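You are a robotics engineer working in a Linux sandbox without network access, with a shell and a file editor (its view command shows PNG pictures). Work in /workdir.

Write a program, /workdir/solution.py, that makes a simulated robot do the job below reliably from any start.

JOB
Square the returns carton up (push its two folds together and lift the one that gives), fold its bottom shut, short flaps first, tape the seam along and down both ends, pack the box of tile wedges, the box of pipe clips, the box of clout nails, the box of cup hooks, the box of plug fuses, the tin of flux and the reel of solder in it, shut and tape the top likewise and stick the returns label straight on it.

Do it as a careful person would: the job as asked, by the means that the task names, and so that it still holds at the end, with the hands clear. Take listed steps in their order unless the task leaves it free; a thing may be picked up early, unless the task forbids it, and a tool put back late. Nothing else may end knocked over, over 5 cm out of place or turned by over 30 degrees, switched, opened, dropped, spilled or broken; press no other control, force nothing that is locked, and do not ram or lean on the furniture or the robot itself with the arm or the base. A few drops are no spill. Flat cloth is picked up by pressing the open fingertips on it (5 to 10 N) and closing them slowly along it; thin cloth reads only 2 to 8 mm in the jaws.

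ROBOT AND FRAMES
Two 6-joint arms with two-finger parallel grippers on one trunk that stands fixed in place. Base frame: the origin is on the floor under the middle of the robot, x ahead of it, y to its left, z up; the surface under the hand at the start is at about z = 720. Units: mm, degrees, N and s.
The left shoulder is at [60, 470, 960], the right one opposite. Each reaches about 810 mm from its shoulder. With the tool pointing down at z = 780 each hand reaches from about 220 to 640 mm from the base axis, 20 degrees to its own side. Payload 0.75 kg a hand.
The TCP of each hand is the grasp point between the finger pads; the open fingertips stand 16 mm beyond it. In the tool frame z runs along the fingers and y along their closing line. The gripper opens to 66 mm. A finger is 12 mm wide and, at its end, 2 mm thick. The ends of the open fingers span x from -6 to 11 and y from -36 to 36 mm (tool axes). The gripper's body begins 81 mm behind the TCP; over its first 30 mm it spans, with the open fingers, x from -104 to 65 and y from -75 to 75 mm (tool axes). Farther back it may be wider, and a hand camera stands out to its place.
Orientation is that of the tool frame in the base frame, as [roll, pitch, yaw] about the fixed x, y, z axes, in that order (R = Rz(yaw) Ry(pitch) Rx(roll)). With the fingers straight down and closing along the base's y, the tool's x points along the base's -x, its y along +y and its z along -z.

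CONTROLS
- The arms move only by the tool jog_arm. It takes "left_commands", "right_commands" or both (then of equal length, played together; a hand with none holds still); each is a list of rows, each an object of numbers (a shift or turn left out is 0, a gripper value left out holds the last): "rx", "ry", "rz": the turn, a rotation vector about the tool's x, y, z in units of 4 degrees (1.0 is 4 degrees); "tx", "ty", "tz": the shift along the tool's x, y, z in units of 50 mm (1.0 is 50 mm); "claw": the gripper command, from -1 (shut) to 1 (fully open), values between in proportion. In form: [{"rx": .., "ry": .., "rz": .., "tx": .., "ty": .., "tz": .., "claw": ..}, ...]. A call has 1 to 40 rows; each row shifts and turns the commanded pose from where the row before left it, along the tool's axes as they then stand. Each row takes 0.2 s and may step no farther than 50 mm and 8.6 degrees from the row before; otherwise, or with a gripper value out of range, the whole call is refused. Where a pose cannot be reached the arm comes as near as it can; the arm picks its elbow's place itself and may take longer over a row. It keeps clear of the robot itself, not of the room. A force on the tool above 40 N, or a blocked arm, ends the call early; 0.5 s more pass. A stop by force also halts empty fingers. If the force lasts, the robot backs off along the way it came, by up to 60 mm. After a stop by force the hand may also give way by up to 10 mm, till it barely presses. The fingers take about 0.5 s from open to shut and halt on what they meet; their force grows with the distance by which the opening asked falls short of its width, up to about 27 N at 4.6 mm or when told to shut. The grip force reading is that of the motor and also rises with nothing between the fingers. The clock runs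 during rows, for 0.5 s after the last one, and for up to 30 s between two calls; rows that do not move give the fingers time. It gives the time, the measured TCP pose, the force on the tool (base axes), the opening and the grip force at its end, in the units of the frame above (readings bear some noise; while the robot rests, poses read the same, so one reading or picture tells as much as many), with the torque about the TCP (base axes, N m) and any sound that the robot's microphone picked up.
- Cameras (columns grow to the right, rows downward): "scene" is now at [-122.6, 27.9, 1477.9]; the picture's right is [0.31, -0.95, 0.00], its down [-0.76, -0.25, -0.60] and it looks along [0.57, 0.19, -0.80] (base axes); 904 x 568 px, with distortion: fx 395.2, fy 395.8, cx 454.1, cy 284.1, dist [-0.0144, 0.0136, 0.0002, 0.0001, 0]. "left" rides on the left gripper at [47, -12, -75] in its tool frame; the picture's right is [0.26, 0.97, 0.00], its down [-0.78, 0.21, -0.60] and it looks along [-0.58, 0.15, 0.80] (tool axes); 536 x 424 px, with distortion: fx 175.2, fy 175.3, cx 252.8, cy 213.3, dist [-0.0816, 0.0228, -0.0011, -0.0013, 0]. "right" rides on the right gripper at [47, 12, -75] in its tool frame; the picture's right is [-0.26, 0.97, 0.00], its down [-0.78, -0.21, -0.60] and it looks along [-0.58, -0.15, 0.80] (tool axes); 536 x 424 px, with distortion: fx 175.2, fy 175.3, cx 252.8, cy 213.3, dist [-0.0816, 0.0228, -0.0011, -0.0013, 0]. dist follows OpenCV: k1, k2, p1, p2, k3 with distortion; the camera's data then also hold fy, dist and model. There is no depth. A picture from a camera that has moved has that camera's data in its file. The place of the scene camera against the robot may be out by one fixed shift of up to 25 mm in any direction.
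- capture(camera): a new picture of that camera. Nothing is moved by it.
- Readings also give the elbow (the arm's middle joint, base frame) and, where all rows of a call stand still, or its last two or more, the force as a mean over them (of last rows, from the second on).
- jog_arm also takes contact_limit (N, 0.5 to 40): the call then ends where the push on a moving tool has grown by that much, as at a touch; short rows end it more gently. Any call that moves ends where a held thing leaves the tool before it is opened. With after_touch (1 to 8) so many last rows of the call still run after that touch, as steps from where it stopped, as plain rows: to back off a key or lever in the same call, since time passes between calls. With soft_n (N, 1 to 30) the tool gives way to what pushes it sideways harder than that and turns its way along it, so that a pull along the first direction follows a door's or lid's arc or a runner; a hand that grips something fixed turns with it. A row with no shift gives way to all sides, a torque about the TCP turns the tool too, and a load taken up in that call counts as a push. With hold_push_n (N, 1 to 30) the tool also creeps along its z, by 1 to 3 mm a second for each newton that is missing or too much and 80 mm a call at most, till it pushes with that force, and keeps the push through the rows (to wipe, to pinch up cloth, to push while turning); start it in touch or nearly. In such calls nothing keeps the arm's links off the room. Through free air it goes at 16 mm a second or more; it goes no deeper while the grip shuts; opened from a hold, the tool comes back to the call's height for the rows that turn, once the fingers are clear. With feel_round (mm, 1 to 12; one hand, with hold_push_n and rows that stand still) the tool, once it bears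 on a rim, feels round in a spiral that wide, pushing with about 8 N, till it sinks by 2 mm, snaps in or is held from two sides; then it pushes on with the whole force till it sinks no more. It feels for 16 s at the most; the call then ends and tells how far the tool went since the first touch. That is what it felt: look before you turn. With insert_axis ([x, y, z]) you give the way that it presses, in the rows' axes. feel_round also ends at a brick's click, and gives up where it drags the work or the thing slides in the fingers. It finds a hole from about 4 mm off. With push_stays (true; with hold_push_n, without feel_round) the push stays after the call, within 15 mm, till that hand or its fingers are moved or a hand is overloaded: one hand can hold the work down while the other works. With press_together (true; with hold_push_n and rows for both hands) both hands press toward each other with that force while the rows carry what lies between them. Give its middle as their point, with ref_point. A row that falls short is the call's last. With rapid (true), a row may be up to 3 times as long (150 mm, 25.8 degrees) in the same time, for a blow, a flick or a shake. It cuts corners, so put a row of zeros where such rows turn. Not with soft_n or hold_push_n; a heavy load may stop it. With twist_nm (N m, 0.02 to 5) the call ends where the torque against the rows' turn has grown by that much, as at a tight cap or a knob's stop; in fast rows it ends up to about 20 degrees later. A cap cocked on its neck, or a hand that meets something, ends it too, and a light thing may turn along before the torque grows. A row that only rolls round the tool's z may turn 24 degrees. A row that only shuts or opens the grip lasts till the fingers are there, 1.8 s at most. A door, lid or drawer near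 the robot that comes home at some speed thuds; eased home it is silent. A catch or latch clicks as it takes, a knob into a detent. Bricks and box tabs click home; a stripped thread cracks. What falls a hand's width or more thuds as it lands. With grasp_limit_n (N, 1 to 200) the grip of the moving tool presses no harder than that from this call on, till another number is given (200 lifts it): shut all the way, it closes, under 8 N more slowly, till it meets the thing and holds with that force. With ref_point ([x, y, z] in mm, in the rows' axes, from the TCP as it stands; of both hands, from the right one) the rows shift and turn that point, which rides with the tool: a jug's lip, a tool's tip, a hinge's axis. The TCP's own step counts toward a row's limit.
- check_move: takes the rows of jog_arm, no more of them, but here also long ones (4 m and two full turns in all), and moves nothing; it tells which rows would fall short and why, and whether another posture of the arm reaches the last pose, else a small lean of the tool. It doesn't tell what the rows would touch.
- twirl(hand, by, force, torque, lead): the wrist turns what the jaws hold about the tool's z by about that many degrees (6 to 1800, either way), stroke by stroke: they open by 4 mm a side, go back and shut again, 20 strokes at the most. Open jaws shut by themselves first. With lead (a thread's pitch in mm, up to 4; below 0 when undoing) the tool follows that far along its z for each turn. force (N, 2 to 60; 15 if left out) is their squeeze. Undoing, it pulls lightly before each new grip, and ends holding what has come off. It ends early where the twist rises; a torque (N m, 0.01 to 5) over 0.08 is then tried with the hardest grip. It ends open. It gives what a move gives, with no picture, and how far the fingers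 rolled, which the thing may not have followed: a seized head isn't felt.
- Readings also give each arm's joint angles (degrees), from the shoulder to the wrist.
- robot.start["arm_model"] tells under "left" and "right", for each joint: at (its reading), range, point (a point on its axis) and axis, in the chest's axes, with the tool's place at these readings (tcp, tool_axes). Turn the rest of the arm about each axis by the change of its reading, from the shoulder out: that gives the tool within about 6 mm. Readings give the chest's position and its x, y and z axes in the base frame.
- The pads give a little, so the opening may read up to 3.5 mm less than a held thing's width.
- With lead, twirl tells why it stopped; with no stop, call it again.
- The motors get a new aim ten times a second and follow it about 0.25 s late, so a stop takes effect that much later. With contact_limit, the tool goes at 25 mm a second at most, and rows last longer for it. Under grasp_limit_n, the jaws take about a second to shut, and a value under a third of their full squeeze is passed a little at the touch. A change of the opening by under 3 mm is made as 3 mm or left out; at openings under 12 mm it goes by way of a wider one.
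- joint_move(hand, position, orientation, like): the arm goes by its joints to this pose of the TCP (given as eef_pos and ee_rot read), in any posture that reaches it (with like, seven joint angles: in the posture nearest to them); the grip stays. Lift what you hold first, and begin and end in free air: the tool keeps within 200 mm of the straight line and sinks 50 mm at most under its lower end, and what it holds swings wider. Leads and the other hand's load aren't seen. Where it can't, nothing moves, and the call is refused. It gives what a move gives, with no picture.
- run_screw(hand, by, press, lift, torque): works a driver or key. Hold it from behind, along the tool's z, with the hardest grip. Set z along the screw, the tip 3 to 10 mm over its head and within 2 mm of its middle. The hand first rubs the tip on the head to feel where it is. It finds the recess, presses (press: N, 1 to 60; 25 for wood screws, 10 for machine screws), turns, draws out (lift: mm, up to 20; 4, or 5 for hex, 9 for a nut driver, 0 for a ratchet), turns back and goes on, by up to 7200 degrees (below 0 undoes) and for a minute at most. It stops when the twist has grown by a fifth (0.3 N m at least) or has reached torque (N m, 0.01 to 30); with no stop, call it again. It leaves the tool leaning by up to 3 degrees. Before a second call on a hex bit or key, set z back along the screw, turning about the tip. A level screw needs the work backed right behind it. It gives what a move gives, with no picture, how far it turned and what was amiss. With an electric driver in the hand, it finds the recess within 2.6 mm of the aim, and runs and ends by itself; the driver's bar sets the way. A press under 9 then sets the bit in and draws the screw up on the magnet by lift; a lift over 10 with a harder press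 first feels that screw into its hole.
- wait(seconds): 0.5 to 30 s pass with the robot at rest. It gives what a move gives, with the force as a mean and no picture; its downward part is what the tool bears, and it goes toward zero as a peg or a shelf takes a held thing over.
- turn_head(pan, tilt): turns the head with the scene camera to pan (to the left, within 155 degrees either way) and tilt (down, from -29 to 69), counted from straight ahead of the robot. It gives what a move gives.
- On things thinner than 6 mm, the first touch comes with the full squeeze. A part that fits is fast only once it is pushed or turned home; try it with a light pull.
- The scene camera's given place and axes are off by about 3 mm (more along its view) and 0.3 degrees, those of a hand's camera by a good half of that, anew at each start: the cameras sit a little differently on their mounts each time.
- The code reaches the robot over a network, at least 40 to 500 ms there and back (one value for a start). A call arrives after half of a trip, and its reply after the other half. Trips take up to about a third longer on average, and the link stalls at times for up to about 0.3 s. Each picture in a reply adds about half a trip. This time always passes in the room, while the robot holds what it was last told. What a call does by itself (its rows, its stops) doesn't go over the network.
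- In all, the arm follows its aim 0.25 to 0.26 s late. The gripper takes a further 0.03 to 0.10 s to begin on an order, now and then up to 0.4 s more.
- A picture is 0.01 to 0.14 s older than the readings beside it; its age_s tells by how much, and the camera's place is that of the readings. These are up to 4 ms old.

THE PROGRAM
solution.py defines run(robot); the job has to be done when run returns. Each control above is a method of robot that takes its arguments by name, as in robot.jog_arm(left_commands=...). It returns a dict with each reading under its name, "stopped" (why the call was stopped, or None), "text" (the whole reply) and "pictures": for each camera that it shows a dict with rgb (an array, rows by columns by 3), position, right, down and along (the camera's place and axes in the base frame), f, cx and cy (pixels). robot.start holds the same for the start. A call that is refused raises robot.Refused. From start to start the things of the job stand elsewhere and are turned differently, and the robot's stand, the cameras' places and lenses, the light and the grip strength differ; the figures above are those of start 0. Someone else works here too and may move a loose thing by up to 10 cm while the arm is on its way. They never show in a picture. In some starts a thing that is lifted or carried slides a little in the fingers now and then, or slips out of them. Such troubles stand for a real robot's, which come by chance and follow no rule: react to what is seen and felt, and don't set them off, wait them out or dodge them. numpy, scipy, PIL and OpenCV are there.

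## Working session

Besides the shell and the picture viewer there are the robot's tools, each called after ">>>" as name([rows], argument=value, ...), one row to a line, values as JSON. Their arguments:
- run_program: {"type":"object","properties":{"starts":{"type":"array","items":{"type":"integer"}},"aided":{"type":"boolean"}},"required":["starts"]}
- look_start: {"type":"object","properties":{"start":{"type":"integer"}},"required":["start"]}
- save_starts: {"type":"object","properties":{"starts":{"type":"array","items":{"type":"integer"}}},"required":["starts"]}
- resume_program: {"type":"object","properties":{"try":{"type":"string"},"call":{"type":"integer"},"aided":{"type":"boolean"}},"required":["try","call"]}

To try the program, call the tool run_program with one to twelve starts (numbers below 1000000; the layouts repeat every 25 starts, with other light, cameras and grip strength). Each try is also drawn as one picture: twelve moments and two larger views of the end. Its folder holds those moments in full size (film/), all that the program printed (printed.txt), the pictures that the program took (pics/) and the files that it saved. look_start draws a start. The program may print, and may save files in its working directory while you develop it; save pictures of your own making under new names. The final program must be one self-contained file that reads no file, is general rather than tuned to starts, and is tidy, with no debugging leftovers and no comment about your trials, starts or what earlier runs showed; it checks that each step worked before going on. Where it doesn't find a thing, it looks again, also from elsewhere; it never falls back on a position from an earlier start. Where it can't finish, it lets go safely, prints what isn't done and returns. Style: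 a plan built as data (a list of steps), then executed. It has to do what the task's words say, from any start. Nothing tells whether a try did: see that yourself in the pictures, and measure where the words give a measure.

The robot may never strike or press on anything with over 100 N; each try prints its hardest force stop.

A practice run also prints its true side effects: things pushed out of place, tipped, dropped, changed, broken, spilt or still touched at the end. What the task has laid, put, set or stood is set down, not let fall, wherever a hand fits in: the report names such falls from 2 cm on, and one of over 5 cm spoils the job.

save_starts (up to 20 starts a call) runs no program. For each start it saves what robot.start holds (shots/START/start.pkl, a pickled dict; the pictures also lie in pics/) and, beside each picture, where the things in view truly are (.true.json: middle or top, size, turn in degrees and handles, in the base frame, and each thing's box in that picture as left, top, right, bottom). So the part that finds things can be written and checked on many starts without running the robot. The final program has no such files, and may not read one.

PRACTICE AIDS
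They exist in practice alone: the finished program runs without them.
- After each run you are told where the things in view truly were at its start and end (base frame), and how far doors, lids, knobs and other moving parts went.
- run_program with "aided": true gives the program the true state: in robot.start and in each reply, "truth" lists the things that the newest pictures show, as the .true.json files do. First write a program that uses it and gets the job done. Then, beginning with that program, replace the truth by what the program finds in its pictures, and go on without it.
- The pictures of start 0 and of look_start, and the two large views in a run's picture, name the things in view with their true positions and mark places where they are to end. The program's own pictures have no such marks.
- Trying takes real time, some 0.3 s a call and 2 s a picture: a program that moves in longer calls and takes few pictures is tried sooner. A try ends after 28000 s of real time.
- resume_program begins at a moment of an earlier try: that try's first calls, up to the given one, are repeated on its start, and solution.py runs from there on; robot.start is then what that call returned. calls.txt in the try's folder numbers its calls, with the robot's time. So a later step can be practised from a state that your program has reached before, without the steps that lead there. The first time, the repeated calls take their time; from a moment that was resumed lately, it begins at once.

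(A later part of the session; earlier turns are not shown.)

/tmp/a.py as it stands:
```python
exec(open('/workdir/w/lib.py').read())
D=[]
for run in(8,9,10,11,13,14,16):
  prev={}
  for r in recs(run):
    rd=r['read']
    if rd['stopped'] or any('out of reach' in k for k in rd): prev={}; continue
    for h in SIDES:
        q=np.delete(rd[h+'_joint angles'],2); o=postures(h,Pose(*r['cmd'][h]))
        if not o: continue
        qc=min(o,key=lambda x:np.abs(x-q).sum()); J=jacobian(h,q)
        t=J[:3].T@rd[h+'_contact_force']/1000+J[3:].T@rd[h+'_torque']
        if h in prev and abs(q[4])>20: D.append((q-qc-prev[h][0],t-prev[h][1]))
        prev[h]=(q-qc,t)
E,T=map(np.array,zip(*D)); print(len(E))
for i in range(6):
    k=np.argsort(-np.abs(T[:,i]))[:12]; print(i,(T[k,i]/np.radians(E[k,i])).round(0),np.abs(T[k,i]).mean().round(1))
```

```bash
cd /workdir; cat src/j_tube.py; cat x/a.py
```

```text
# ---------------------------------------------------------------- squaring the carton and standing it up

VEE, OVERBENT, NEARER = 20, 133, -25
PINCH = tips_at((-107, 0, 87), frame(rot_y(3.4) @ X, x=-Y))
UNDER_SLAB = block(WORLD, (-300, -700, TABLE), (175, 700, 830))


def stop_station(pose, blocks, angle, force=0, gap=0, up=0):
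    """The shut left fingertips as a stop at the left fold, and later low on the wall that rises from it."""
    c, s = cos_sin(angle)
    rise, tilt = np.interp(angle, (40, 50, 92), (-3, 16, 28)), np.interp(angle, (15, 40, 50, 92), (26, 7, 7, 46))
    point = vec(NEARER, 122 - max(rise, 0) * c + 4 * s, 1 if angle <= 40 else 4 + rise * s)
    pitches, rolls = family((-10, 0, 10, 20), (0, 180)).T
    R = np.array([pose.R @ rot_x(-tilt) @ rot_y(-pitch) @ DOWN @ rot_z(roll) for pitch, roll in zip(pitches, rolls)])
    push = pose.R @ vec(0, -force, np.interp(angle, (30, 40, 50, 60, 80), (-3, 0, 2, -1, 0)) * (force > 0))
    return Station(tips_at(pose @ (point + (0, gap, up)), R), SHUT, push, blocks, (), np.abs(pitches) / 30)


def vee_station(pose, blocks, angle, force=0, down=0, gap=0, up=0):
    """The open right jaws on the right fold: one finger behind it, the other's tip on top."""
    c, s = cos_sin(angle)
    top = 11 + 170 * s
    lap = min(OPEN * cos_sin(VEE)[1], top - 1)
    y = -120 - 170 * c - 3.5 * s + lap * min(c / s, math.tan(math.radians(VEE + 5))) * min(1, angle / 9) ** 2
    pitches = np.arange(-10, 31, 5)
    R = np.array([pose.R @ rot_x(VEE) @ rot_y(-pitch) @ DOWN for pitch in pitches])
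    return Station(tips_at(pose @ (NEARER, y - gap, top - lap + up) + OPEN / 2 * R[..., 1], R), OPEN,
                   pose.R @ vec(0, force, -down), blocks, (), np.abs(pitches - min(angle, 90) / 6) / 25)


def squaring_paths(bench, tube, blocks):
    """Both hands push the folds together and the right one lifts its fold. It then goes on alone, well past square."""
    stop, vee = partial(stop_station, tube.pose, blocks), partial(vee_station, tube.pose, blocks)
    start = min(tube.angle, 92) if tube.angle > 8 else 2
    squeeze = min(21, 6400 / ((tube.pose @ (NEARER, -290, 0))[0] - SHOULDER['right'][0]))
    pairs = [(stop(start, 0, gap, up), vee(start, 0, 0, gap, up))
             for gap, up in ((10, 60), (9, 12), (9, 4), (0, 2))]
    if start == 2:
        pairs += [(stop(2, force), vee(2, force, up=2)) for force in (squeeze / 3, 2 * squeeze / 3, squeeze)]
        pairs += [(stop(2, squeeze), vee(angle, squeeze, up=up)) for angle, up in ((4, 7), (8, 10))]
    for angle in [a for a in (12, 15, 20, 25, 30, 35, 40, 45, 50, 55, 60, 70, 80, 86) if a > start] + [92]:
        force, down = np.interp(angle, (15, 30, 40, 60), (squeeze, 15, 7, 4)), np.interp(angle, (50, 80, 92), (1, 3, 8))
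        pairs.append((stop(angle, force * (angle < 85)), vee(angle, force, down)))
    pairs += [(stop(92, 0, gap, up), pairs[-1][1]) for gap, up in ((25, 30), (70, 90), (120, 150))]
    left, right = map(list, zip(*pairs))
    right += [vee(angle, 2, 7) for angle in (100, 110, 120, 127, OVERBENT)]
    right += [vee(angle, 1, 4) for angle in (127, 120, 110, 100, 90)]
    right += [vee(90, 0, 0, gap, up) for gap, up in ((0, 5), (40, 25), (80, 60))]
    return bench.plan_both(left, right, turn=11)


def feel_table(bench, path):
    """Lowers a hand till it sinks no more, and corrects the arm's height and its path by where that is."""
    arm = bench.arms[path.side]
    for _ in range(6):
        height = arm.pose.p[2]
        bench.move(**{path.side: arm.goal.shifted(-2.5 * Z)})
        if arm.pose.p[2] > height - 0.7 and arm.pose.p[2] > arm.goal.p[2] + 2:
            break
    half = arm.width / 2 + 2
    error = np.clip((arm.pose @ family((-6, 11), (-half, half), (TIP,)))[:, 2].min() - TABLE, -6, 6)
    arm.base[2] -= error
    path.knots[:] = moved(path.side, path.knots, error * Z)


def square(bench):
    bench.review()
    left, right = paths = with_room(bench, lambda blocks: squaring_paths(bench, bench.carton, blocks))
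    bench.reach_for(*paths)
    bench.tread(paths, 1, 3, 8)
    for path in paths if bench.carton.angle <= 8 else ():
        feel_table(bench, path)
    bench.tread(paths, 2, 9, 4)
    bench.tread(paths, 9, len(left.knots) - 3, 10, 3)
    if bench.left.pose.p[2] < bench.left.goal.p[2] - 8:
        bench.move(8, left=bench.left.pose.shifted(bench.carton.pose.R @ (0, 25, 0)))
    bench.tread([left], -3, None, 14)
    if bench.right.pose.p[2] < bench.right.goal.p[2] - 4 and bench.right.force[2] < 3:
        raise Trouble('the right hand has lost the fold')
    bench.tread([right], len(left.knots), -8, 10)
    bench.call('wait', seconds=10)
    bench.tread([right], -8, None, 10)
    bench.carton.angle = 92


def check_square(bench):
    tube, view = bench.carton, bench.look()
    fits = [fit(tube_parts, [view], tube.pose.shifted(y * Y), (angle,), size=130) for angle, y in family((2, 35, 65, 92), (0, -40, 40))]
    seen = max(fits, key=lambda f: f.weight)
    tube.pose, tube.angle = seen.pose, abs(seen.shape[0])
    bench.follow_carton(view)
    if abs(tube.angle - 90) > 7:
        raise Trouble('the carton is not square')


def standing_path(bench, tube, blocks):
    """The right hand pinches the top wall's near flap, turns that end up and sets the carton on its site.

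    Returns that path and the room that the carton takes on it."""
    shear = -85 * cos_sin(tube.angle)[0]
    pinch, site = PINCH.shifted(shear * Y), work_sites(bench)[0]
    start, turn = tube.pose @ (0, shear, 0), wrap(yaw_of(site) - 270 - yaw_of(tube.pose))
    ways = family((340, 370, 400), (-200, -160, -120), (0.3, 0.45, 0.6))
    ways[:, 0] += site.p[0] - 380

    def hanging(f, lift):
        pitch = np.interp(f, (0, 0.55), (11.6, 90))
        c, s = cos_sin(pitch)
        return stack([Pose(vec(*(np.interp(f, (0, 0.55, 1), at) for at in zip(start, (x, y), site.p)),
                               TABLE + HALF_TUBE * s + 88 * c + lift),
                           tube.pose.R @ rot_z(np.interp(f, (first, 1), (0, turn))) @ rot_y(pitch)) for x, y, first in ways])

    cartons = [hanging(f, np.interp(f, (0, 0.1, 0.45, 0.6), (3, 10, 15, 28))) for f in np.linspace(0, 1, 15)]
    outline = family(np.linspace(-1, 1, 8), np.linspace(-1, 1, 8), (-1, 1)) * (HALF_TUBE, HALF_LENGTH, 88)
    swept = np.array([c.p[:, None] + outline @ c.R.swapaxes(1, 2) for c in cartons[1:]]).swapaxes(0, 1).reshape(len(ways), -1, 3)
    gap = gap_to_blocks(Balls(swept, np.full(swept.shape[1], 4.0)), [*blocks, SLAB])
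    cost = np.where(gap > 0, 2 * np.maximum(0, 1 - gap / 20), np.inf)
    lying = Pose(np.tile(start + 88 * Z, (len(ways), 1)), np.tile(tube.pose.R, (len(ways), 1, 1)))
    reach = [lying @ tips_at(pinch @ (TIP * Z) + d, rot_y(11.6) @ pinch.R) for d in ((-62, 0, 40), (-58, 0, 8), (0, 0, -2))]
    stations = [Station(poses, OPEN, NO_PUSH, blocks, (), cost) for poses in reach]
    stations += [Station(poses @ pinch, SHUT, NO_PUSH, blocks) for poses in cartons + [hanging(1, 12)]]
    stations += [Station(hanging(1, 0) @ pinch, SHUT, -2 * Z, blocks), Station(hanging(1, 70) @ pinch, 30, NO_PUSH, blocks)]
    path = bench.plan('right', stations)
    low = swept[path.picks[0]][swept[path.picks[0], :, 2] < TABLE + 50]
    return path, Balls(low * (1, 1, 0) + (TABLE + 18) * Z, np.full(len(low), 22.0))


def stand(bench):
    bench.review()
    make_room(bench, standing_path(bench, bench.carton, bench.fixtures())[1])
    path, _ = standing_path(bench, bench.carton, bench.things())
    bench.reach_for(path)
    bench.tread([path], 1, 3, 10)
    bench.grip(right=SHUT)
    bench.tread([path], 3, -3, 14, 4)
    bench.tread([path], -3, -1, 6)
    bench.grip(right=30)
    bench.carton = Carton(work_sites(bench)[0], BOTTOM_UP)
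    bench.tread([path], -1, None, 15)


def opening_room(bench, pose, spare):
    """The room that the carton and the hands need to square it at a pose and stand it up; None if that cannot be done."""
    fixtures, hulls = bench.fixtures(), [Tube(pose, angle).hull() for angle in (2, OVERBENT)]
    room = joined(*(ground(hull, 4 + spare) for hull in hulls))
    if gap_to_blocks(room, fixtures + [UNDER_SLAB]) < 0:
        return None
    try:
        paths = squaring_paths(bench, Tube(pose, 2), fixtures)
        if min(path.room for path in paths) < spare / 2:
            return None
        path, swept = standing_path(bench, Tube(pose, 92), fixtures)
    except OutOfReach:
        return None
    if max(p.cost for p in (*paths, path)) > 2.2 - spare / 20:
        return None
    flat, leaning = ground(hulls[0], 10), ground(block(pose, (-HALF_TUBE, 0, 0), (HALF_TUBE, 160, 0)), 10)
    return joined(flat, leaning, swept, room_of(bench, *paths, path))


def opening_place(bench):
    """The nearest pose at which the flat carton can be opened, and the room that it takes on its way and there."""
    now = bench.carton.pose
    room = opening_room(bench, now, 0)
    if room:
        return now, room
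    yaw = yaw_of(now)
    moves = family(range(-60, 121, 15), range(-90, 121, 15), (0, -yaw / 2, -yaw))
    for x, y, turn in sorted(moves, key=lambda move: norm(move * (1, 1, 2))):
        pose = Pose(now.p + (x, y, 0), rot_z(yaw + turn))
        lane = joined(*(ground(Tube(now.toward(pose, f), 2).hull(), 4) for f in (0.35, 0.7)))
        room = gap_to_blocks(lane, bench.fixtures()) > 0 and opening_room(bench, pose, 12)
        if room:
            return pose, joined(room, lane)
    raise Trouble('there is no room to open the carton')


def clear_table(bench):
    """Moves the wares away that lie where the carton is to be worked on, or that no hand could take from beside it."""
    bench.review()
    bottom, packing, _ = work_sites(bench)
    bodies = [ground(Carton(bottom.toward(packing, f), UPRIGHT).body(), 25) for f in (0, 0.5, 1)]
    gun = [ground(box, 45) for box in bench.gun.blocks()]
    bench.reserved = joined(*bodies, *gun)
    blocks = bench.fixtures() + [block(packing, (-134, -99, 0), (134, 99, UPRIGHT + FLAP))]

    def can_take(ware, blocks):
        return any(bench.rate(side, table_stations(ware, ware.pose, blocks)).min() < 3 for side in SIDES)

    shut_in = [ware for ware in bench.loose() if not can_take(ware, blocks) and can_take(ware, bench.fixtures())]
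    make_room(bench, joined(opening_place(bench)[1], *bodies), shut_in)


def check_cleared(bench):
    bench.review()
    if any(lies_in(ground(Carton(site, UPRIGHT).body(), 5), ware) for site in work_sites(bench)[:2] for ware in bench.loose()):
        raise Trouble('a ware still lies where the carton is to stand')


def lay_out(bench):
    """Draws the flat carton, with both hands pressed on it, to where it can be opened."""
    bench.review()
    pose, room = opening_place(bench)
    now = bench.carton.pose
    if pose is now:
        return
    make_room(bench, room)
    now = bench.carton.pose
    leans = family(range(-20, 31, 10), range(-30, 31, 10), (0, 90, 180, 270))
    R = np.array([rot_y(-pitch) @ rot_x(tilt) @ DOWN @ rot_z(roll) for pitch, tilt, roll in leans])

    def stations(spot, blocks):
        pull = 3 * unit(pose @ spot - now @ spot)
        way = [(0, 50, NO_PUSH), (0, 12, NO_PUSH), (0, 2, -6 * Z), *((f, 2, pull - 6 * Z) for f in (0.1, 0.4, 0.7, 1)),
               (1, 12, NO_PUSH), (1, 50, NO_PUSH)]
        return [Station(tips_at(now.toward(pose, f) @ spot + up * Z, R), SHUT, push, blocks, (),
                        np.abs(leans[:, :2]).sum(1) / 60) for f, up, push in way]

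    paths = with_room(bench, lambda blocks: bench.plan_both(stations(vec(-10, 70, 8), blocks), stations(vec(-10, -210, 11), blocks)))
    bench.reach_for(*paths)
    bench.tread(paths, 1, None, 7)
    bench.carton.pose = pose


def check_laid_out(bench):
    bench.review()
    if not opening_room(bench, bench.carton.pose, 0):
        raise Trouble('the flat carton does not lie where it can be opened')
def ang(b):
    r=b.robot.capture(camera='scene'); b.n+=1; T={t['name'][15:]:t for t in r['truth']}
    if not any('wall' in n for n in T): r=b.robot.capture(camera='right'); b.n+=1; T={t['name'][15:]:t for t in r['truth']}
    return ' '.join(f"{n[0]}={t['now']:.1f}@{t['centre'][2]:.0f}" for n,t in T.items() if n.endswith('wall'))
def exp(b):
    left,right=paths=with_room(b,lambda blocks: squaring_paths(b,b.carton,blocks))
    b.reach_for(*paths); b.tread(paths,1,3,8)
    for path in paths: feel_table(b,path)
    b.tread(paths,2,6,4)
    for k in range(6,15):
        b.tread(paths,k,k+1,4); b.say('    >>',k,ang(b))
    b.retreat(*[p._replace(knots=p.knots[:8]) for p in paths])
PLAN[3]=Step('exp',exp,lambda b:0)
```

```bash
cd /workdir; cat src/b_motion.py
```

```text
# ---------------------------------------------------------------- moving the arms

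STIFFNESS = vec(75, 265, 227, 80, 150, 12)
# How far each joint rests from its aim: by its load, by friction and by friction under load; and the doubt in that.
LAG = np.array([[0, 0.08, 0.04, 0.3, 0.15, 0], [0.12, 0.2, 0.1, 0.25, 0.2, 0.2], [0, 0.07, 0.09, 0, 0, 0]]).T
LAG_DOUBT = np.array([[0.01, 0.08, 0.06, 0.6, 0.5, 0.01], [0.08] * 6, [0.01, 0.03, 0.03, 0.01, 0.01, 0.01]]).T
OPEN, SHUT = 66.0, 0.0
NO_PUSH = np.zeros(3)
Way = namedtuple('Way', 'pose opening push', defaults=(None, NO_PUSH))
Knot = namedtuple('Knot', 'q opening push', defaults=(None, NO_PUSH))
Load = namedtuple('Load', 'balls weight centre point up')
NO_LOAD = Load(np.zeros((0, 4)), 0.0, np.zeros(3), TIP * Z, None)


def gravity_torques(side, q):
    k = links(side, q)
    fore = unit(k.wrist - k.elbow)
    masses = [(0.8, (SHOULDER[side] + k.elbow) / 2, 2), (0.45, k.elbow + 120 * fore, 3),
              (0.35, k.wrist - 40 * fore, 4), (0.8, k.wrist + 85 * k.tool.R[:, 2], 6)]
    origins = [SHOULDER[side], SHOULDER[side], k.elbow, k.wrist, k.wrist, k.wrist]
    out = np.zeros(6)
    for mass, at, joints in masses:
        for i in range(joints):
            arm, axis = at - origins[i], k.axes[i]
            out[i] += 9.81e-3 * mass * (arm[0] * axis[1] - arm[1] * axis[0])
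    return out


def lag_terms(side, q, drag):
    weight = gravity_torques(side, q)
    return np.column_stack([weight, -drag, -drag * np.abs(weight)])


def across(orders):
    """Joint aims of the arms (row, arm, joint), changed so that a wrist passes its straight posture in one pure step.

    Returns all but the first, each with the number of the row that it stems from."""
    orders[..., 4] = np.copysign(np.maximum(np.abs(orders[..., 4]), 2), orders[..., 4])
    out, stems = [], []
    for i, (a, b) in enumerate(zip(orders, orders[1:])):
        passing = a[:, 4] * b[:, 4] < 0
        for end in (a, b) if passing.any() else ():
            out.append((a + b) / 2)
            out[-1][passing, 4] = np.copysign(2, end[passing, 4])
        out.append(b)
        stems += [i] * (len(out) - len(stems))
    return list(zip(out, stems))


class Arm:
    """One arm: turns true tool poses into commands and readings into true poses."""

    def __init__(self, side):
        self.side = side
        self.zero, self.base, self.mount = np.zeros(6), np.zeros(3), np.zeros(6)
        self.sent = self.order = self.aim = self.q = None
        self.lag, self.rests, self.exact = LAG.copy(), [], False
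        self.load, self.borne, self.held, self.trail = NO_LOAD, 0.0, None, []
        self.drag, self.push, self.opening = np.zeros(6), np.zeros(3), OPEN

    def read(self, reply):
        side = self.side
        self.q = np.delete(reply[side + '_joint angles'], 2)
        self.raw = Pose(vec(*reply[side + '_eef_pos']), from_euler(reply[side + '_ee_rot']))
        self.force = vec(*reply[side + '_contact_force'])
        self.width = reply[side + '_gripper_width']

    def restart(self):
        """Takes the measured pose for the commanded one, as the robot does after a stop."""
        self.sent, self.order, self.aim, self.exact = self.raw, self.q, self.q, False
        self.drag, self.push = np.zeros(6), np.zeros(3)

    def fall_short(self, before, after, text):
        """Works out what stays commanded when a row between two joint aims ends as a reply's text tells."""
        short = re.search(r'short by ([\d.]+)', text)
        length = norm(links(self.side, before).tool.p - links(self.side, after).tool.p) + 1e-6
        self.order = after + min(float(short.group(1)) / length if short else 0, 1) * (before - after)
        if short and abs(self.q[4]) < 5:
            self.order += (self.q[3] - self.order[3]) * vec(0, 0, 0, 1, 0, -1)
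        self.sent, self.exact = links(self.side, self.order).tool, False

    def true_pose(self, q):
        return links(self.side, q + self.zero).tool.shifted(self.base)

    @property
    def pose(self):
        return self.true_pose(self.q)

    @property
    def goal(self):
        return self.true_pose(self.aim)

    def options(self, pose):
        return postures(self.side, pose.shifted(-self.base)) - self.zero

    def solve(self, pose, near):
        q = min(self.options(pose), key=lambda a: np.abs(a - near).sum())
        if margin(q) < 1:
            raise OutOfReach(f'the {self.side} hand cannot reach {pose.p.round()}')
        return q

    def learn(self):
        """Refits the joints' lag to where the arm has come to rest in free air."""
        if self.borne or abs(self.q[4]) < 12 or self.q[2] < 35 or np.abs(self.q - self.order).max() > 4:
            return
        self.rests.append((lag_terms(self.side, self.q, self.drag), self.q - self.order))
        terms, errors = map(np.array, zip(*self.rests))
        for i in range(6):
            prior = (0.3 / LAG_DOUBT[i]) ** 2
            self.lag[i] = np.linalg.solve(terms[:, i].T @ terms[:, i] + np.diag(prior),
                                          terms[:, i].T @ errors[:, i] + prior * LAG[i])

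    def head_for(self, knot):
        """The joint aims that make the soft joints stand at a knot while the tool bears its load and pushes."""
        self.drag = np.clip(self.drag + (knot.q - self.aim) / 0.4, -1, 1)
        self.aim, self.push = knot.q, knot.push
        self.borne += np.clip(self.load.weight - self.borne, -1.5, 1.5)
        R, lift = links(self.side, self.aim).tool.R, self.borne * Z
        torque = np.cross(R @ self.load.point, self.push) + np.cross(R @ self.load.centre, lift)
        give = np.degrees(jacobian(self.side, self.aim).T @ np.append(self.push + lift, torque) / 1000 / STIFFNESS)
        order = self.aim + give - (self.lag * lag_terms(self.side, self.aim, self.drag)).sum(1)
        order[2] = max(order[2], UPPER_BEND + 6)
        return np.clip(order, LIMITS[:, 0] + 0.5, LIMITS[:, 1] - 0.5)

    def row(self, order, opening):
        """The row for jog_arm that leads on to the given joint aims."""
        delta = self.sent.inverse() @ links(self.side, order).tool
        turn = to_rotvec(delta.R)
        part = min(1, 49.5 / (norm(delta.p) + 1e-9), 8.55 / (norm(turn) + 1e-9))
        shift, turn = part * delta.p, part * turn
        self.sent, self.order = self.sent @ Pose(shift, from_rotvec(turn)), order
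        row = dict(zip(('tx', 'ty', 'tz', 'rx', 'ry', 'rz'), [*(shift / 50).tolist(), *(turn / 4).tolist()]))
        if opening is not None:
            row['claw'], self.opening = claw(opening), opening
        return row


def slack(knots):
    """Knots that leave the jaws as they are and do not push."""
    return [Knot(knot.q) for knot in knots]


def moved(side, knots, shift):
    """Knots with the tool shifted a little."""
    def move(q):
        slopes = jacobian(side, q) * np.repeat((1, 200), 3)[:, None]
        return q + np.degrees(np.linalg.solve(slopes.T @ slopes + 100 * np.eye(6), shift @ slopes[:3]))

    return [knot._replace(q=move(knot.q)) for knot in knots]


def claw(opening):
    return float(2 * opening / OPEN - 1)


class Rig:
    """The robot with both arms."""

    def __init__(self, robot):
        self.robot = robot
        self.arms = {side: Arm(side) for side in SIDES}
        self.left, self.right = self.arms['left'], self.arms['right']
        self.head_shift, self.head_mount, self.whites, self.heard = np.zeros(3), np.zeros(6), {}, ''
        for arm in self.arms.values():
            arm.read(robot.start)
            arm.restart()

    def call(self, control, **arguments):
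        reply = getattr(self.robot, control)(**arguments)
        if 'left_eef_pos' in reply:
            for arm in self.arms.values():
                arm.read(reply)
        self.heard += reply.get('heard') or ''
        return reply

    def move(self, step=30, turn=6, **ways):
        """Takes one or both hands straight to a pose or Way each."""
        ways = {side: way if isinstance(way, Way) else Way(way) for side, way in ways.items()}
        count = max(max(norm(way.pose.p - self.arms[side].goal.p) / 25, way.pose.angle_to(self.arms[side].goal) / 8, 1)
                    for side, way in ways.items())
        knots = {}
        for side, way in ways.items():
            arm = self.arms[side]
            knots[side] = [Knot(arm.aim)]
            for f in np.linspace(0, 1, math.ceil(count) + 1)[1:]:
                q = arm.solve(arm.goal.toward(way.pose, f), knots[side][-1].q)
                knots[side].append(Knot(q, way.opening, arm.push + f * (way.push - arm.push)))
        self.follow(step, turn, **{side: run[1:] for side, run in knots.items()})

    def follow(self, step=30, turn=6, **knots):
        """Takes one or both arms through Knots, side by side, at most step mm and turn degrees in a row."""
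        rows = {side: [] for side in knots}
        last = {side: Knot(self.arms[side].aim, None, self.arms[side].push) for side in knots}
        for pair in zip(*knots.values()):
            target = dict(zip(knots, pair))
            count = max(self.rows_needed(side, last[side], knot, step, turn) for side, knot in target.items())
            for side, (q, opening, push) in target.items():
                rows[side] += [Knot(last[side].q + f * (q - last[side].q), opening,
                                    last[side].push + f * (push - last[side].push)) for f in np.arange(1, count + 1) / count]
            last = target
        self.play(rows)

    @staticmethod
    def rows_needed(side, a, b, step, turn):
        poses = [links(side, q).tool for q in np.linspace(a.q, b.q, 5)]
        pace = max(max(norm(u.p - v.p) / step, u.angle_to(v) / turn) for u, v in zip(poses, poses[1:]))
        return math.ceil(max(4 * pace, np.abs(b.q - a.q).max() / 8, norm(b.push - a.push) / 5, 1) - 0.05)

    def play(self, knots, tries=3):
        """Sends one row for each knot. An arm that sticks at its straight wrist is bent through it from where it is."""
        arms = [self.arms[side] for side in knots]
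        for arm in arms:
            arm.trail += [knot.q for knot in knots[arm.side]]
        orders = [[arm.order] + [arm.head_for(knot) for knot in knots[arm.side]] for arm in arms]
        rows = across(np.array(orders).swapaxes(0, 1))
        while rows:
            passed = [[arm.order for arm in arms]] + [order for order, _ in rows[:40]]
            reply = self.call('jog_arm', **{arm.side + '_commands': [arm.row(order[i], knots[arm.side][stem].opening)
                                                                    for order, stem in rows[:40]] for i, arm in enumerate(arms)})
            short = {key.split()[0]: text for key, text in reply.items() if 'out of reach' in key}
            if reply['stopped']:
                for arm in arms:
                    arm.restart()
                raise Trouble(reply['stopped'])
            if not short:
                rows = rows[40:]
                continue
            number, tries = min(int(re.search(r'\d+', text).group()) for text in short.values()), tries - 1
            for arm, before, after in zip(arms, passed[number - 1], passed[number]):
                arm.fall_short(before, after, short.get(arm.side, ''))
            if not tries or any(abs(self.arms[side].q[4]) > 5 for side in short):
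                for arm in arms:
                    arm.aim, arm.push = arm.q, NO_PUSH
                raise Trouble('an arm fell short at ' + ' and '.join(short.values()))
            through = np.array([arm.order for arm in arms])
            through[:, 4] = passed[number][:, 4]
            rows = [(through, rows[number - 1][1])] + rows[number - 1:]

    def pin(self, side):
        """Tells the robot an arm's present aim outright, so that it is known exactly again."""
        arm = self.arms[side]
        pose = links(side, arm.order).tool
        self.call('joint_move', hand=side, position=pose.p.tolist(), orientation=to_euler(pose.R),
                  like=np.insert(arm.order, 2, 0).tolist())
        arm.sent, arm.exact = pose, True

    def grip(self, **openings):
        """Sets the jaws' openings while the hands stay as they are."""
        self.call('jog_arm', **{side + '_commands': [{'claw': claw(opening)}] for side, opening in openings.items()})
        for side, opening in openings.items():
            self.arms[side].opening = opening
```

```bash
cd /workdir; cat src/z_plan.py; cat src/dev.py; cat w/b.sh w/lg.sh
```

```text
# ---------------------------------------------------------------- the plan

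Step = namedtuple('Step', 'words act check tries', defaults=(3,))
PLAN = [
    Step('find the things', survey, check_survey),
    Step('clear the working room', clear_table, check_cleared),
    Step('lay the flat carton where it can open', lay_out, check_laid_out, 4),
    Step('square the carton up', square, check_square, 4),
    Step('stand it bottom up', stand, partial(check_site, number=0)),
    Step('fold the bottom shut', fold_bottom, check_flaps),
    Step('tape the bottom', tape, check_tape, 4),
    Step('turn the carton over', turn_over, partial(check_site, number=1)),
    *(Step(f'pack the {row[0]}', partial(pack, number=i), partial(check_packed, number=i), 5) for i, row in enumerate(WARES)),
    Step('slide the carton clear of the robot', keep_site, partial(check_site, number=2)),
    Step('fold the top shut', fold_top, check_flaps),
    Step('tape the top', tape, check_tape, 4),
    Step('stick the label on', stick_label, check_label),
    Step('press the label down', press_label, check_label_straight, 2),
    Step('leave the tape gun in its place', settle_gun, check_gun),
]


def back_out(bench, side):
    """Takes a hand out of touch: the gun straight up, anything else back the way it came."""
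    arm = bench.arms[side]
    if arm.held and arm.width < arm.held.width - 8:
        arm.held.thing.near = arm.pose.p
        arm.load, arm.held = NO_LOAD, None
    if not arm.held and arm.load is not LABEL_LOAD and arm.opening == SHUT and arm.width > 1.5:
        bench.grip(**{side: min(arm.width + 16, OPEN)})
    apart = np.array([np.abs(q - arm.aim).sum() for q in arm.trail or [arm.aim]])
    trail = arm.trail[:1 + np.argmax(apart < apart.min() + 3)]
    if arm.load is GUN_LOAD:
        bench.move(10, right=arm.goal.shifted(max(0, 1000 - arm.goal.p[2], 40) * Z))
    elif len(trail) > 1:
        bench.follow(14, **{side: [Knot(q) for q in trail[::-1]]})


def recover(bench):
    """Gets both hands free and empty after something has gone wrong."""
    for side in sorted(SIDES[::-1], key=lambda side: bench.arms[side].held is not None) * 3:
        with suppress(Trouble, bench.robot.Refused):
            back_out(bench, side)
            if bench.arms[side].held:
                put_back(bench, side)
            bench.rest(side)


def carry_out(bench, step):
    """Does a step and checks it, again if need be. Tells whether it worked."""
    for _ in range(step.tries):
        try:
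            step.act(bench)
            step.check(bench)
            return True
        except (Trouble, bench.robot.Refused) as trouble:
            print(f'{step.words}: {trouble}')
            recover(bench)
    return False


def lower(bench, side):
    """Sets what a hand holds down on the nearest free spot of the table."""
    arm = bench.arms[side]
    thing, tool, home, width = arm.held
    for shift in sorted(family(range(-150, 151, 30), range(-150, 151, 30), (0,)), key=norm)[1:]:
        footprint = joined(*(ground(box, 5) for box in thing.blocks(home.shifted(shift))))
        inside = np.all((footprint.centres[:, :2] > bench.low) & (footprint.centres[:, :2] < bench.high))
        if inside and gap_to_blocks(footprint, bench.obstacles()) > 0:
            arm.held = Held(thing, tool.shifted(shift), home.shifted(shift), width)
            with suppress(OutOfReach):
                return put_back(bench, side)


def give_up(bench):
    """Lets go of whatever a hand still has, low over where it came from, and takes the hands clear."""
    recover(bench)
    with suppress(Trouble, bench.robot.Refused):
        if bench.right.load is LABEL_LOAD:
            return_label(bench)
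        for side, arm in bench.arms.items():
            if arm.held:
                lower(bench, side)
    recover(bench)


def run(robot):
    bench = Bench(robot)
    for number, step in enumerate(PLAN):
        if not carry_out(bench, step):
            give_up(bench)
            print('Not done:', '; '.join(later.words for later in PLAN[number:]))
            return
    print('The job is done.')

# ======== DEV ONLY
import pickle,base64,time,traceback,io,sys
I_=lambda v:','.join('%d'%round(x) for x in v)
P_=lambda P:I_([*P.p[:2],yaw_of(P)])
def getcal(s): return [s.left.zero,s.left.base,s.left.mount,s.right.zero,s.right.base,s.right.mount,s.head_shift,s.head_mount]
class PK(pickle.Pickler):
    def persistent_id(s,o):
        if isinstance(o,type) and globals().get(o.__name__) is o and o.__module__==Pose.__module__: return o.__name__
        if isinstance(o,Thing): return 'thing:'+o.name
        if isinstance(o,Load):
            for n in('NO_LOAD','GUN_LOAD','LABEL_LOAD'):
                if o is globals()[n]: return n
class UPK(pickle.Unpickler):
    def persistent_load(s,n): return type('F',(),{'__new__':lambda *a:None}) if n=='Fit' else s.things[n[6:]] if n.startswith('thing:') else globals()[n]
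class Dev(Bench):
    def __init__(s,robot):
        s.n=0; s.snd=[]; s.log=open('log.txt','w'); s.T={}; s.last=robot.start; s.tag=''; s.first=0
        if not RESUME: Bench.__init__(s,robot); return
        class R: start=None
        u=UPK(io.BytesIO(base64.b64decode(RESUME))); last=pickle.load(io.BytesIO(base64.b64decode(RESUME0))); R.start=last; Bench.__init__(s,R); s.robot=robot
        u.things={t.name:t for t in(s.gun,s.label,*s.wares)}; st=u.load()
        for h in SIDES: s.arms[h].__dict__.update(st['arms'][h].__dict__)
        for n,d in st['things'].items(): u.things[n].__dict__.update(d)
        s.__dict__.update(st['own']); s.last=last
    def keep(s,i):
        s.first=i; skip=('robot','log','arms','left','right','wares','gun','label','last','lastfit')
        st=dict(arms=s.arms,things={t.name:{k:v for k,v in t.__dict__.items() if k in('pose','slot','last')} for t in(s.gun,s.label,*s.wares)},own={k:v for k,v in s.__dict__.items() if k not in skip})
        f=io.BytesIO(); PK(f).dump(st); pickle.dump((s.n,f.getvalue(),pickle.dumps(s.plain())),open(f'state{i:02d}.pk','wb'))
    def plain(s): return {k:v for k,v in s.last.items() if k not in('pictures','truth','arm_model')}
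    def say(s,*a): print(*a,file=s.log,flush=True)
    def call(s,control,**k):
        s.n+=1
        try: r=Bench.call(s,control,**k)
        except s.robot.Refused as e: s.say('   REFUSED',control,str(e)[:200]); raise
        if 'left_eef_pos' in r: s.last=r
        s.snd+=['SHORT '+v[:6]+v[-32:] for k_,v in r.items() if 'out of reach' in k_]
        if r.get('heard'): s.snd.append('heard:'+r['heard'][:60])
        if control=='capture':
            for t in r.get('truth') or []: s.T[t['name']]=dict(t,seen=s.n)
            c=k['camera']; pickle.dump(dict(cal=getcal(s),pic=r['pictures'][c],truth=r.get('truth'),read=s.plain(),whites=dict(s.whites)),open(f'c{s.n:03d}_{c}.pkl','wb'))
            o=[]
            for n,t in s.T.items():
                if t['seen']!=s.n or c!='scene': continue
                if n=='returns carton': o.append(f"C {I_(t['centre'])} y{t['yaw']:.0f} t{t['tilt']}")
                elif 'now' in t: o.append(''.join(w[0] for w in n.split()[2:])+f"={t['now']:.0f}")
            s.say(f'   [{s.n}{c[0]}]',*sorted(o))
        return r
    def show(s,hs):
        snd,s.snd=s.snd,[]; f=sys._getframe(2)
        while f.f_code.co_name in('play','follow','tread','move','approach','reach_for','retreat','grip'): f=f.f_back
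        s.say(s.n,s.tag or f.f_code.co_name,*[f"{h[0].upper()} {I_(a.pose.p)} e {I_(a.pose.p-a.goal.p)} r{a.pose.angle_to(a.goal):.0f}{' Q'+I_(a.q-a.aim) if np.abs(a.q-a.aim).max()>8 else ''} F {I_(a.force)} w{a.width:.0f}" for h in hs for a in [s.arms[h]]],*snd); s.tag=''
    def play(s,rows,tries=3):
        try: Bench.play(s,rows,tries)
        except Trouble as e: s.say('   TROUBLE',str(e)[:150]); s.show(list(rows)); raise
        s.show(list(rows))
    def grip(s,**k): Bench.grip(s,**k); s.tag='grip'; s.show(list(k))
    def true(s,th):
        t=s.T.get('red tape gun' if th is s.gun else th.name)
        if not t or not th.pose: return ''
        P=on_table(*t['handles'][0][:2],t['yaw']) if th is s.gun else on_table(*t['centre'][:2],t['yaw']+90*(th is s.label))
        return 'err '+I_([*(th.pose.p-P.p)[:2],wrap(yaw_of(th.pose)-yaw_of(P),1 if getattr(th,'round',0) else 180)])
    def sight(s,*a,**k): s.lastfit=Bench.sight(s,*a,**k); return s.lastfit
    def check_from_hand(s,th,side):
        was=th.pose
        try: Bench.check_from_hand(s,th,side)
        finally: s.say('   hand sees',th.name,'q%.2f'%s.lastfit.quality,P_(was),'->',P_(s.lastfit.pose),s.true(th))
    def find(s,th,views):
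        ok=Bench.find(s,th,views); s.say('   find',th.name,len(views),ok and P_(th.pose)+' q%.2f'%s.lastfit.quality,s.true(th)); return ok
    def sight_carton(s,*a,**k): f=Bench.sight_carton(s,*a,**k); s.say('   carton',P_(s.carton.pose),'->',P_(f.pose),I_(f.shape),'q%.2f'%f.quality); return f
def _wrap(name,tell):
    f=globals()[name]
    def g(*a,**k): r=f(*a,**k); tell(r,*a); return r
    globals()[name]=g
B=[]
_wrap('tape_cover',lambda r,*a:B[0].say('   cover %.2f'%r))
_wrap('stuck_label',lambda r,*a:B[0].say('   label',I_([*B[0].carton.pose.local(r.pose.p)[:2],wrap(yaw_of(r.pose)-yaw_of(B[0].carton.pose),180)]),'q%.2f'%r.quality))
_wrap('calibrate',lambda r,*a:B[0].say('   calibrated',r))
def run(robot):
    b=Dev(robot); B[:]=[b]; globals()['print']=lambda *a,**k:(__import__('builtins').print(*a,**k),k or b.say('!!',*a))
    try:
        for i,step in list(enumerate(PLAN))[b.first:LAST+1]:
            b.keep(i); b.say(f"== {i} {step.words} n={b.n} t={b.last.get('t',0):.0f} cpu={time.process_time():.0f}")
            if ONCE: step=step._replace(tries=ONCE)
            if not carry_out(b,step): print('FAILED at',i); give_up(b); return
        b.keep(i+1); b.say(f"== end n={b.n} t={b.last.get('t',0):.0f} cpu={time.process_time():.0f}"); print('done')
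    except Exception: b.say(traceback.format_exc()[-900:]); print('CRASH',traceback.format_exc()[-200:])
_wrap('feel_table',lambda r,b,p:b.say('   felt',p.side,np.round(b.arms[p.side].base,1)))
def resync(b):
    for a in b.arms.values(): a.read(b.robot.start); a.restart(); a.opening=a.width if a.width>3 else 0
    b.rest()
#!/bin/bash
# b.sh LAST ONCE [RUNDIR STEP] : build a dev solution.py (stop after step LAST; ONCE=max tries or 0; resume at STEP)
cd /workdir
python3 - "$@" <<'Q'
import sys,pickle,base64,glob,os
a=b=''
if len(sys.argv)>3:
    d=sorted(glob.glob(f'runs/{sys.argv[3]}*'))[-1]; n,a,b=pickle.load(open(f'{d}/state{int(sys.argv[4]):02d}.pk','rb')); a,b=(base64.b64encode(x).decode() for x in(a,b)); print('resume',d[5:],'call',n)
src=''.join(open(f).read() for f in sorted(glob.glob('src/[a-z]_*.py')))+f'\nLAST,ONCE={sys.argv[1]},{sys.argv[2]}\nRESUME={a!r}\nRESUME0={b!r}\n'+open('src/dev.py').read()+(open(os.environ['EXP']).read() if os.environ.get('EXP') else '')
compile(src,'solution.py','exec'); open('solution.py','w').write(src)
Q
python3 - <<'Q'
import os,pickle,runpy
os.chdir('/workdir/w/dry'); G=runpy.run_path('/workdir/solution.py')
class R: start=pickle.load(open('/workdir/shots/7/start.pkl','rb'))
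G['Dev'](R)
Q
#!/bin/bash
# lg.sh RUN[:START] [STEP]
IFS=: read a b <<< "$1"
R=$(ls -d /workdir/runs/$(printf %03d $a)_start${b:-*} | tail -1)
sed -E 's/ (bbf|btf|fbf|ftf|lbf|ltf|rbf|rtf)=-?[01]\b//g; s/ w0//g; s/ r[01] / /g; s/ t0//; s/  +/ /g; s/; the commanded pose.*//' $R/log.txt | awk -v s="$2" '/^== /{on=($2==s)} s==""||on' | grep -v "${V:-travel\|feel_t\|back_out\|grip [LR]\|^ \[[0-9]*[slr]\]$}" | cut -c1-${W:-170}
```

```bash
cd /workdir; cat src/d_space.py src/e_carton.py
```

```text
# ---------------------------------------------------------------- keeping clear

Block = namedtuple('Block', 'pose half')


def block(pose, low, high):
    """The box between two corners that are given in a pose's axes."""
    low, high = vec(*low), vec(*high)
    return Block(Pose(pose @ ((low + high) / 2), pose.R), np.abs(high - low) / 2)


def balls_on(low, high, radius=5, gap=13):
    """Balls (x, y, z, radius) that line the faces of a box."""
    ticks = [np.linspace(a + radius, b - radius, max(2, math.ceil((b - a - 2 * radius) / gap) + 1))
             for a, b in zip(low, high)]
    return np.array([[*p, radius] for p in itertools.product(*ticks) if any(c in (t[0], t[-1]) for c, t in zip(p, ticks))])


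def finger_balls():
    balls = []
    for z in (14.5, 10, 4, -3, -11, -20, -30, -42, -55, -68):
        back = min(TIP - z, 61)
        inner, outer, wide = 0.087 * back, 2 + 0.41 * back, np.interp(back, (0, 61), (8.5, 30))
        radius = min((outer - inner) / 2, 6)
        across = np.linspace(radius - wide, wide - radius, math.ceil(2 * (wide - radius) / (4 + radius)) + 1)
        balls += [[x + 2.5, y, z, radius] for x in across for y in {round(inner + radius, 1), round(outer - radius, 1)}]
    return np.array(balls)


FINGER = finger_balls()
PALM = np.vstack([balls_on((-30, -75, -104), (25, 75, -79), 7, 16), balls_on((-104, -25, -140), (-30, 25, -92), 8, 18),
                  balls_on((30, -28, -98), (65, 28, -72), 7, 16), [[0, 0, z, 36] for z in (-130, -160, -200)]])
TOP, SLAB = block(WORLD, (100, -1000, 0), (1200, 1000, TABLE)), block(WORLD, (-300, -700, 770), (175, 700, 830))
FURNITURE = [TOP, SLAB]


LIMB_RADII = vec(36, 36, 36, 36, 36, 38, 45, 52, 40, 30, 30, 30)
Balls = namedtuple('Balls', 'centres radii')


def arm_balls(side, tool, q, opening, load):
    """Balls that cover an arm, or a stack of them: first the fingers and what they hold, then the hand and links."""
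    finger = FINGER + (0, opening / 2, 0, 0)
    hand = np.vstack([finger, finger * (1, -1, 1, 1), load.balls, PALM])
    yaw, lean = np.radians(-SIGN[side] * q[..., 0]), np.radians(q[..., 1] + UPPER_BEND)
    upper = UPPER * np.array([np.cos(yaw) * np.sin(lean), np.sin(yaw) * np.sin(lean), np.cos(lean)]).T[..., None, :]
    elbow, wrist, f = SHOULDER[side] + upper, tool.ahead(-HAND).p[..., None, :], np.linspace(0, 1, 8)[:, None]
    centres = [tool.p[..., None, :] + hand[:, :3] @ tool.R.swapaxes(-1, -2), wrist + f * (elbow - wrist),
               elbow - f[1:5] * upper]
    return Balls(np.concatenate(centres, -2).astype(np.float32), np.append(hand[:, 3], LIMB_RADII).astype(np.float32))


def gap_to_blocks(balls, blocks):
    gap = np.full(balls.centres.shape[:-2], 100.0)
    points = balls.centres.reshape(-1, 3)
    low, high = points.min(0) - 80, points.max(0) + 80
    for pose, half in blocks:
        extent = np.abs(pose.R) @ half
        if np.all(pose.p + extent > low) and np.all(pose.p - extent < high):
            beyond = np.abs(np.float32(pose.R.T) @ points.T - np.float32(pose.p @ pose.R)[:, None]) - np.float32(half)[:, None]
            apart = np.sqrt((np.maximum(beyond, 0) ** 2).sum(0)) + np.minimum(beyond.max(0), 0)
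            gap = np.minimum(gap, (apart.reshape(balls.centres.shape[:-1]) - balls.radii).min(-1))
    return gap


def screens(box, eye, points):
    """Whether a block lies between an eye and each of some points."""
    start = box.pose.local(eye)
    ray = box.pose.local(points) - start + 1e-9
    enter, leave = np.sort([(side * box.half - start) / ray for side in (-1, 1)], 0)
    return np.maximum(enter.max(-1), 0) < np.minimum(leave.min(-1), 1)


def joined(*rooms):
    return Balls(*map(np.concatenate, zip(*rooms)))


def coarse(balls):
    """An arm's balls with only every third one of the hand."""
    some = np.r_[0:len(balls.radii) - 15:3, -15:0]
    return Balls(balls.centres[..., some, :], balls.radii[some])


def gap_between(balls, others):
    centres, radii = coarse(balls)
    apart = (distance.cdist(centres.reshape(-1, 3), others.centres) - others.radii).min(1)
    return (apart.reshape(centres.shape[:-1]) - radii).min(-1)


def other(side):
    return SIDES[1 - SIDES.index(side)]


def route(side, start, goal, room):
    """Joint angles to pass on a way from start to goal. room(q) tells the arm's clearance."""
    ends = min(room(start), 25) - 1, min(room(goal), 25) - 1

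    def length(a, b):
        return norm((a - b) * (6, 5, 4, 2, 2, 1))

    def clear(a, b):
        fractions = np.linspace(0, 1, 2 + int(length(a, b) / 14))
        path = (a + f * (b - a) for f in sorted(fractions, key=lambda v: (v * 7.3) % 1))
        return all(room(q) >= min(25, ends[0] + length(q, start) / 8, ends[1] + length(q, goal) / 8) for q in path)

    if clear(start, goal):
        return [goal]
    random = np.random.default_rng(0)
    f = random.uniform(-0.1, 1.1, (900, 1)) + random.normal(0, 0.2, (900, 6))
    vias = start + f * (goal - start) + random.normal((0, -12, -8, 0, 0, 0), (20, 18, 18, 15, 25, 10), (900, 6))
    vias = sorted((q for q in vias if margin(q) > 6 and q[2] > 25), key=lambda q: length(start, q) + length(q, goal))
    out, back = [], []
    for via in vias:
        if room(via) < 30 or links(side, via).tool.p[0] < 120:
            continue
        reached, leads_on = clear(start, via), clear(via, goal)
        if reached and leads_on:
            return [via, goal]
        for pair in [(via, b) for b in back[:6]] * reached + [(a, via) for a in out[:6]] * leads_on:
            if clear(*pair):
                return [*pair, goal]
        out += [via] * reached
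        back += [via] * leads_on
    raise OutOfReach(f'the {side} hand finds no free way')


def strain(q):
    """How near joint angles come to their limits, to a straight elbow and to a straight wrist."""
    spare, elbow = margin(q), np.nan_to_num(q[..., 2]) - UPPER_BEND
    cost = np.maximum(0, 1 - spare / 12) + 2 * np.maximum(0, 1 - elbow / 40) ** 2
    cost += 0.5 * np.maximum(0, 1 - np.abs(np.nan_to_num(q[..., 4])) / 15)
    return np.where((spare < 2.5) | (elbow < 14), np.inf, cost)


Station = namedtuple('Station', 'poses opening push avoid touch cost', defaults=(NO_PUSH, (), (), 0.0))
Path = namedtuple('Path', 'side knots picks cost room')


def picked(stations, picks):
    return [s._replace(poses=Pose(s.poses.p[picks], s.poses.R[picks]), cost=0.0) for s in stations]


class Pilot(Rig):
    """The robot, with a sense of the room that its arms need."""

    def balls(self, side, q=None, opening=None, load=None):
        arm = self.arms[side]
        q = arm.aim if q is None else q
        return arm_balls(side, arm.true_pose(q), q, arm.opening if opening is None else opening, load or arm.load)

    def swept(self, side, knots=(Knot(None),), load=None):
        """The room that an arm takes as it stands, or at all of some knots."""
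        return joined(*(coarse(self.balls(side, knot.q, knot.opening, load)) for knot in knots))

    def room_at(self, side, station, picks, q, load, partner):
        balls = arm_balls(side, Pose(station.poses.p[picks], station.poses.R[picks]), q, station.opening, load)
        body = Balls(balls.centres[:, -len(PALM) - len(LIMB_RADII):], balls.radii[-len(PALM) - len(LIMB_RADII):])
        gaps = [gap_to_blocks(balls, [*station.avoid, SLAB]), gap_to_blocks(body, [*station.touch, TOP])]
        return np.min(gaps if partner is None else [*gaps, gap_between(balls, partner) - 15], 0)

    def costs(self, side, stations, want, turn, stay, load, partners):
        """Dynamic programming over the stations' poses and both wrist postures."""
        arm, total, before, trail = self.arms[side], None, None, []
        for station, partner in zip(stations, partners):
            count = len(station.poses.p)
            q, axes = arm.options(station.poses).reshape(-1, 6), np.tile(station.poses.R.reshape(-1, 9), (2, 1))
            own = (strain(q).reshape(2, -1) + station.cost).ravel()
            live = np.flatnonzero(own < np.inf)
            if total is None:
                apart = np.abs(q[live] - arm.aim)
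                reach, came = 0.02 * apart.sum(1) + np.where(stay & (apart.max(1) > 40), np.inf, 0), live
            else:
                was, was_q, was_axes = before
                barred = distance.cdist(q[live], was_q, 'chebyshev') > 40
                if turn is None:
                    barred |= live[:, None] % count != was % count
                else:
                    barred |= axes[live] @ was_axes.T < 1 + 2 * cos_sin(turn)[0]
                step = np.where(barred, np.inf, total + 0.04 * distance.cdist(q[live], was_q))
                reach, came = step.min(1), step.argmin(1)
            keep = reach < np.inf
            if not keep.any():
                raise OutOfReach(f'the {side} hand cannot reach {station.poses.p[0].round()}')
            live, reach, came = live[keep], reach[keep], came[keep]
            picks, back = np.unique(live % count, return_inverse=True)
            room = self.room_at(side, station, picks, q[picks], load, partner)[back]
            keep = room > 0
            if not keep.any():
                raise OutOfReach(f'the {side} hand finds no room at {station.poses.p[0].round()}')
            live, room = live[keep], room[keep]
            total = reach[keep] + own[live] + 4 * np.maximum(0, 1 - room / want) ** 2
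            before = live, q[live], axes[live]
            trail.append((live % count, q[live], came[keep], room))
        return total, trail

    def plan(self, side, stations, want=12, turn=None, stay=False, load=None, beside=None):
        """The best path that takes one pose from each station.

        The whole arm keeps clear of a station's blocks to avoid, and all but the fingers and their load of those to
        touch, if it can by want mm. From station to station the tool turns by turn degrees at most; without turn it
        takes the same pick at all of them. With stay the path begins near the present joint angles. The other arm
        takes the room that beside lists, station by station (None for none), or else stands as it does."""
        partners = beside or [self.swept(other(side))]
        partners = partners + partners[-1:] * len(stations)
        total, trail = self.costs(side, stations, want, turn, stay, load or self.arms[side].load, partners)
        at, knots, picks, room = total.argmin(), [], [], math.inf
        for station, (pick, q, came, gap) in zip(stations[::-1], trail[::-1]):
            knots.insert(0, Knot(q[at], station.opening, station.push))
            picks.insert(0, pick[at])
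            room, at = min(room, gap[at]), came[at]
        return Path(side, knots, picks, total.min() / len(stations), room)

    def rate(self, side, stations, want=12, beside=None):
        """For each pick, the cost of the path that takes it at all stations; infinite where there is none."""
        rates = np.full(len(stations[0].poses.p), np.inf)
        try:
            total, trail = self.costs(side, stations, want, None, False, NO_LOAD, [beside] * len(stations))
        except OutOfReach:
            return rates
        np.minimum.at(rates, trail[-1][0], total / len(stations))
        return rates

    def plan_both(self, left, right, **how):
        """Paths that both hands pass side by side, station by station."""
        stations = {'left': left, 'right': right}
        for side in SIDES:
            first = self.plan(side, stations[side], beside=[None], **how)
            taken = [self.swept(side, [knot]) for knot in first.knots]
            try:
                second = self.plan(other(side), stations[other(side)], beside=taken, **how)
            except OutOfReach:
                if side == SIDES[-1]:
                    raise
                continue
            return sorted((first, second), key=lambda path: path.side)

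    def travel(self, side, goal, blocks):
        """Takes an arm through free air to the given joint angles."""
        arm, partner = self.arms[side], self.swept(other(side))
        if np.abs(goal - arm.aim).max() < 0.1:
            return

        def room(q):
            balls = self.balls(side, q)
            if arm.load.up is not None and (arm.true_pose(q).R @ arm.load.up)[2] < -0.25:
                return -1
            return min(gap_to_blocks(balls, [*blocks, *FURNITURE]), gap_between(balls, partner) - 15)

        step, turn = (25, 4) if arm.load.weight else (40, 7)
        self.follow(step, turn, **{side: [Knot(q) for q in route(side, arm.aim, goal, room)]})
        arm.trail = [goal]
        arm.learn()

    def approach(self, path, blocks):
        """Brings a hand to the beginning of its path."""
        side, (q, opening, _) = path.side, path.knots[0]
        self.travel(side, q, blocks)
        if opening != self.arms[side].opening:
            self.grip(**{side: opening})

    def tread(self, paths, first, end, step, turn=6):
        """Takes hands along a part of their paths, side by side."""
        self.follow(step, turn, **{path.side: path.knots[first:end] for path in paths})

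    def retreat(self, *paths):
        """Takes hands back along their paths without pushing."""
        self.follow(14, **{path.side: slack(path.knots[::-1]) for path in paths})


# ---------------------------------------------------------------- the carton

HALF_LENGTH, HALF_WIDTH, BOARD, FLAP = 122.0, 87.0, 4.0, 86.0
BOTTOM_UP, UPRIGHT = 189.0, 105.0
NEAR, FAR, LEFT, RIGHT = 0, 180, -90, 90
SHORT, LONG = (NEAR, FAR), (LEFT, RIGHT)
HALF_TUBE = 137.0


class Tube:
    """The carton lying open-ended on a long wall. Its pose lies under that wall's middle, with x away from the robot.

    The short walls rise by an angle from the right: 0 is flat and 90 square."""

    def __init__(self, pose, angle):
        self.pose, self.angle = pose, angle

    def hull(self):
        c, s = cos_sin(self.angle)
        return block(self.pose, (-HALF_TUBE, -122 - 170 * max(c, 0), 0), (HALF_TUBE, 122 - 170 * min(c, 0), 10 + 168 * s))


class Carton:
    """The standing carton. Its pose lies on the table under its middle, with x along the seam and toward the robot.

    An upper flap is named by the heading of its wall in those axes. Its fold is 0 upright and 90 shut."""

    def __init__(self, pose, top):
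        self.pose, self.top = pose, top
        self.folds = dict.fromkeys(SHORT + LONG, 0.0)

    def hinge(self, flap):
        """Axes in the middle of a flap's crease: x outward, z up."""
        out, height = (HALF_LENGTH, self.top - 6) if flap in SHORT else (HALF_WIDTH, self.top - 2)
        return self.pose @ Pose(rot_z(flap) @ vec(out, 0, height), rot_z(flap))

    def flap(self, flap, fold):
        """Axes of a folded flap: x out of its outer face, z from the crease to its edge."""
        return self.hinge(flap) @ turned(rot_y(-fold))

    def flap_block(self, flap, fold=None):
        half = HALF_WIDTH - 4 if flap in SHORT else HALF_LENGTH - 1
        return block(self.flap(flap, self.folds[flap] if fold is None else fold), (-2, -half, 0), (2, half, FLAP))

    def walls(self):
        return [block(self.hinge(flap), (-2, -half, -self.top), (2, half, 0))
                for flaps, half in ((SHORT, HALF_WIDTH), (LONG, HALF_LENGTH)) for flap in flaps]

    def blocks(self, but=()):
        return self.walls() + [self.flap_block(flap) for flap in self.folds if flap not in but]

    def body(self, above=0):
        return block(self.pose, (-HALF_LENGTH - 2, -HALF_WIDTH - 2, 0), (HALF_LENGTH + 2, HALF_WIDTH + 2, self.top + above))

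    def hull(self):
        return self.body(max(FLAP * max(cos_sin(fold)[0], 0) for fold in self.folds.values()))
```

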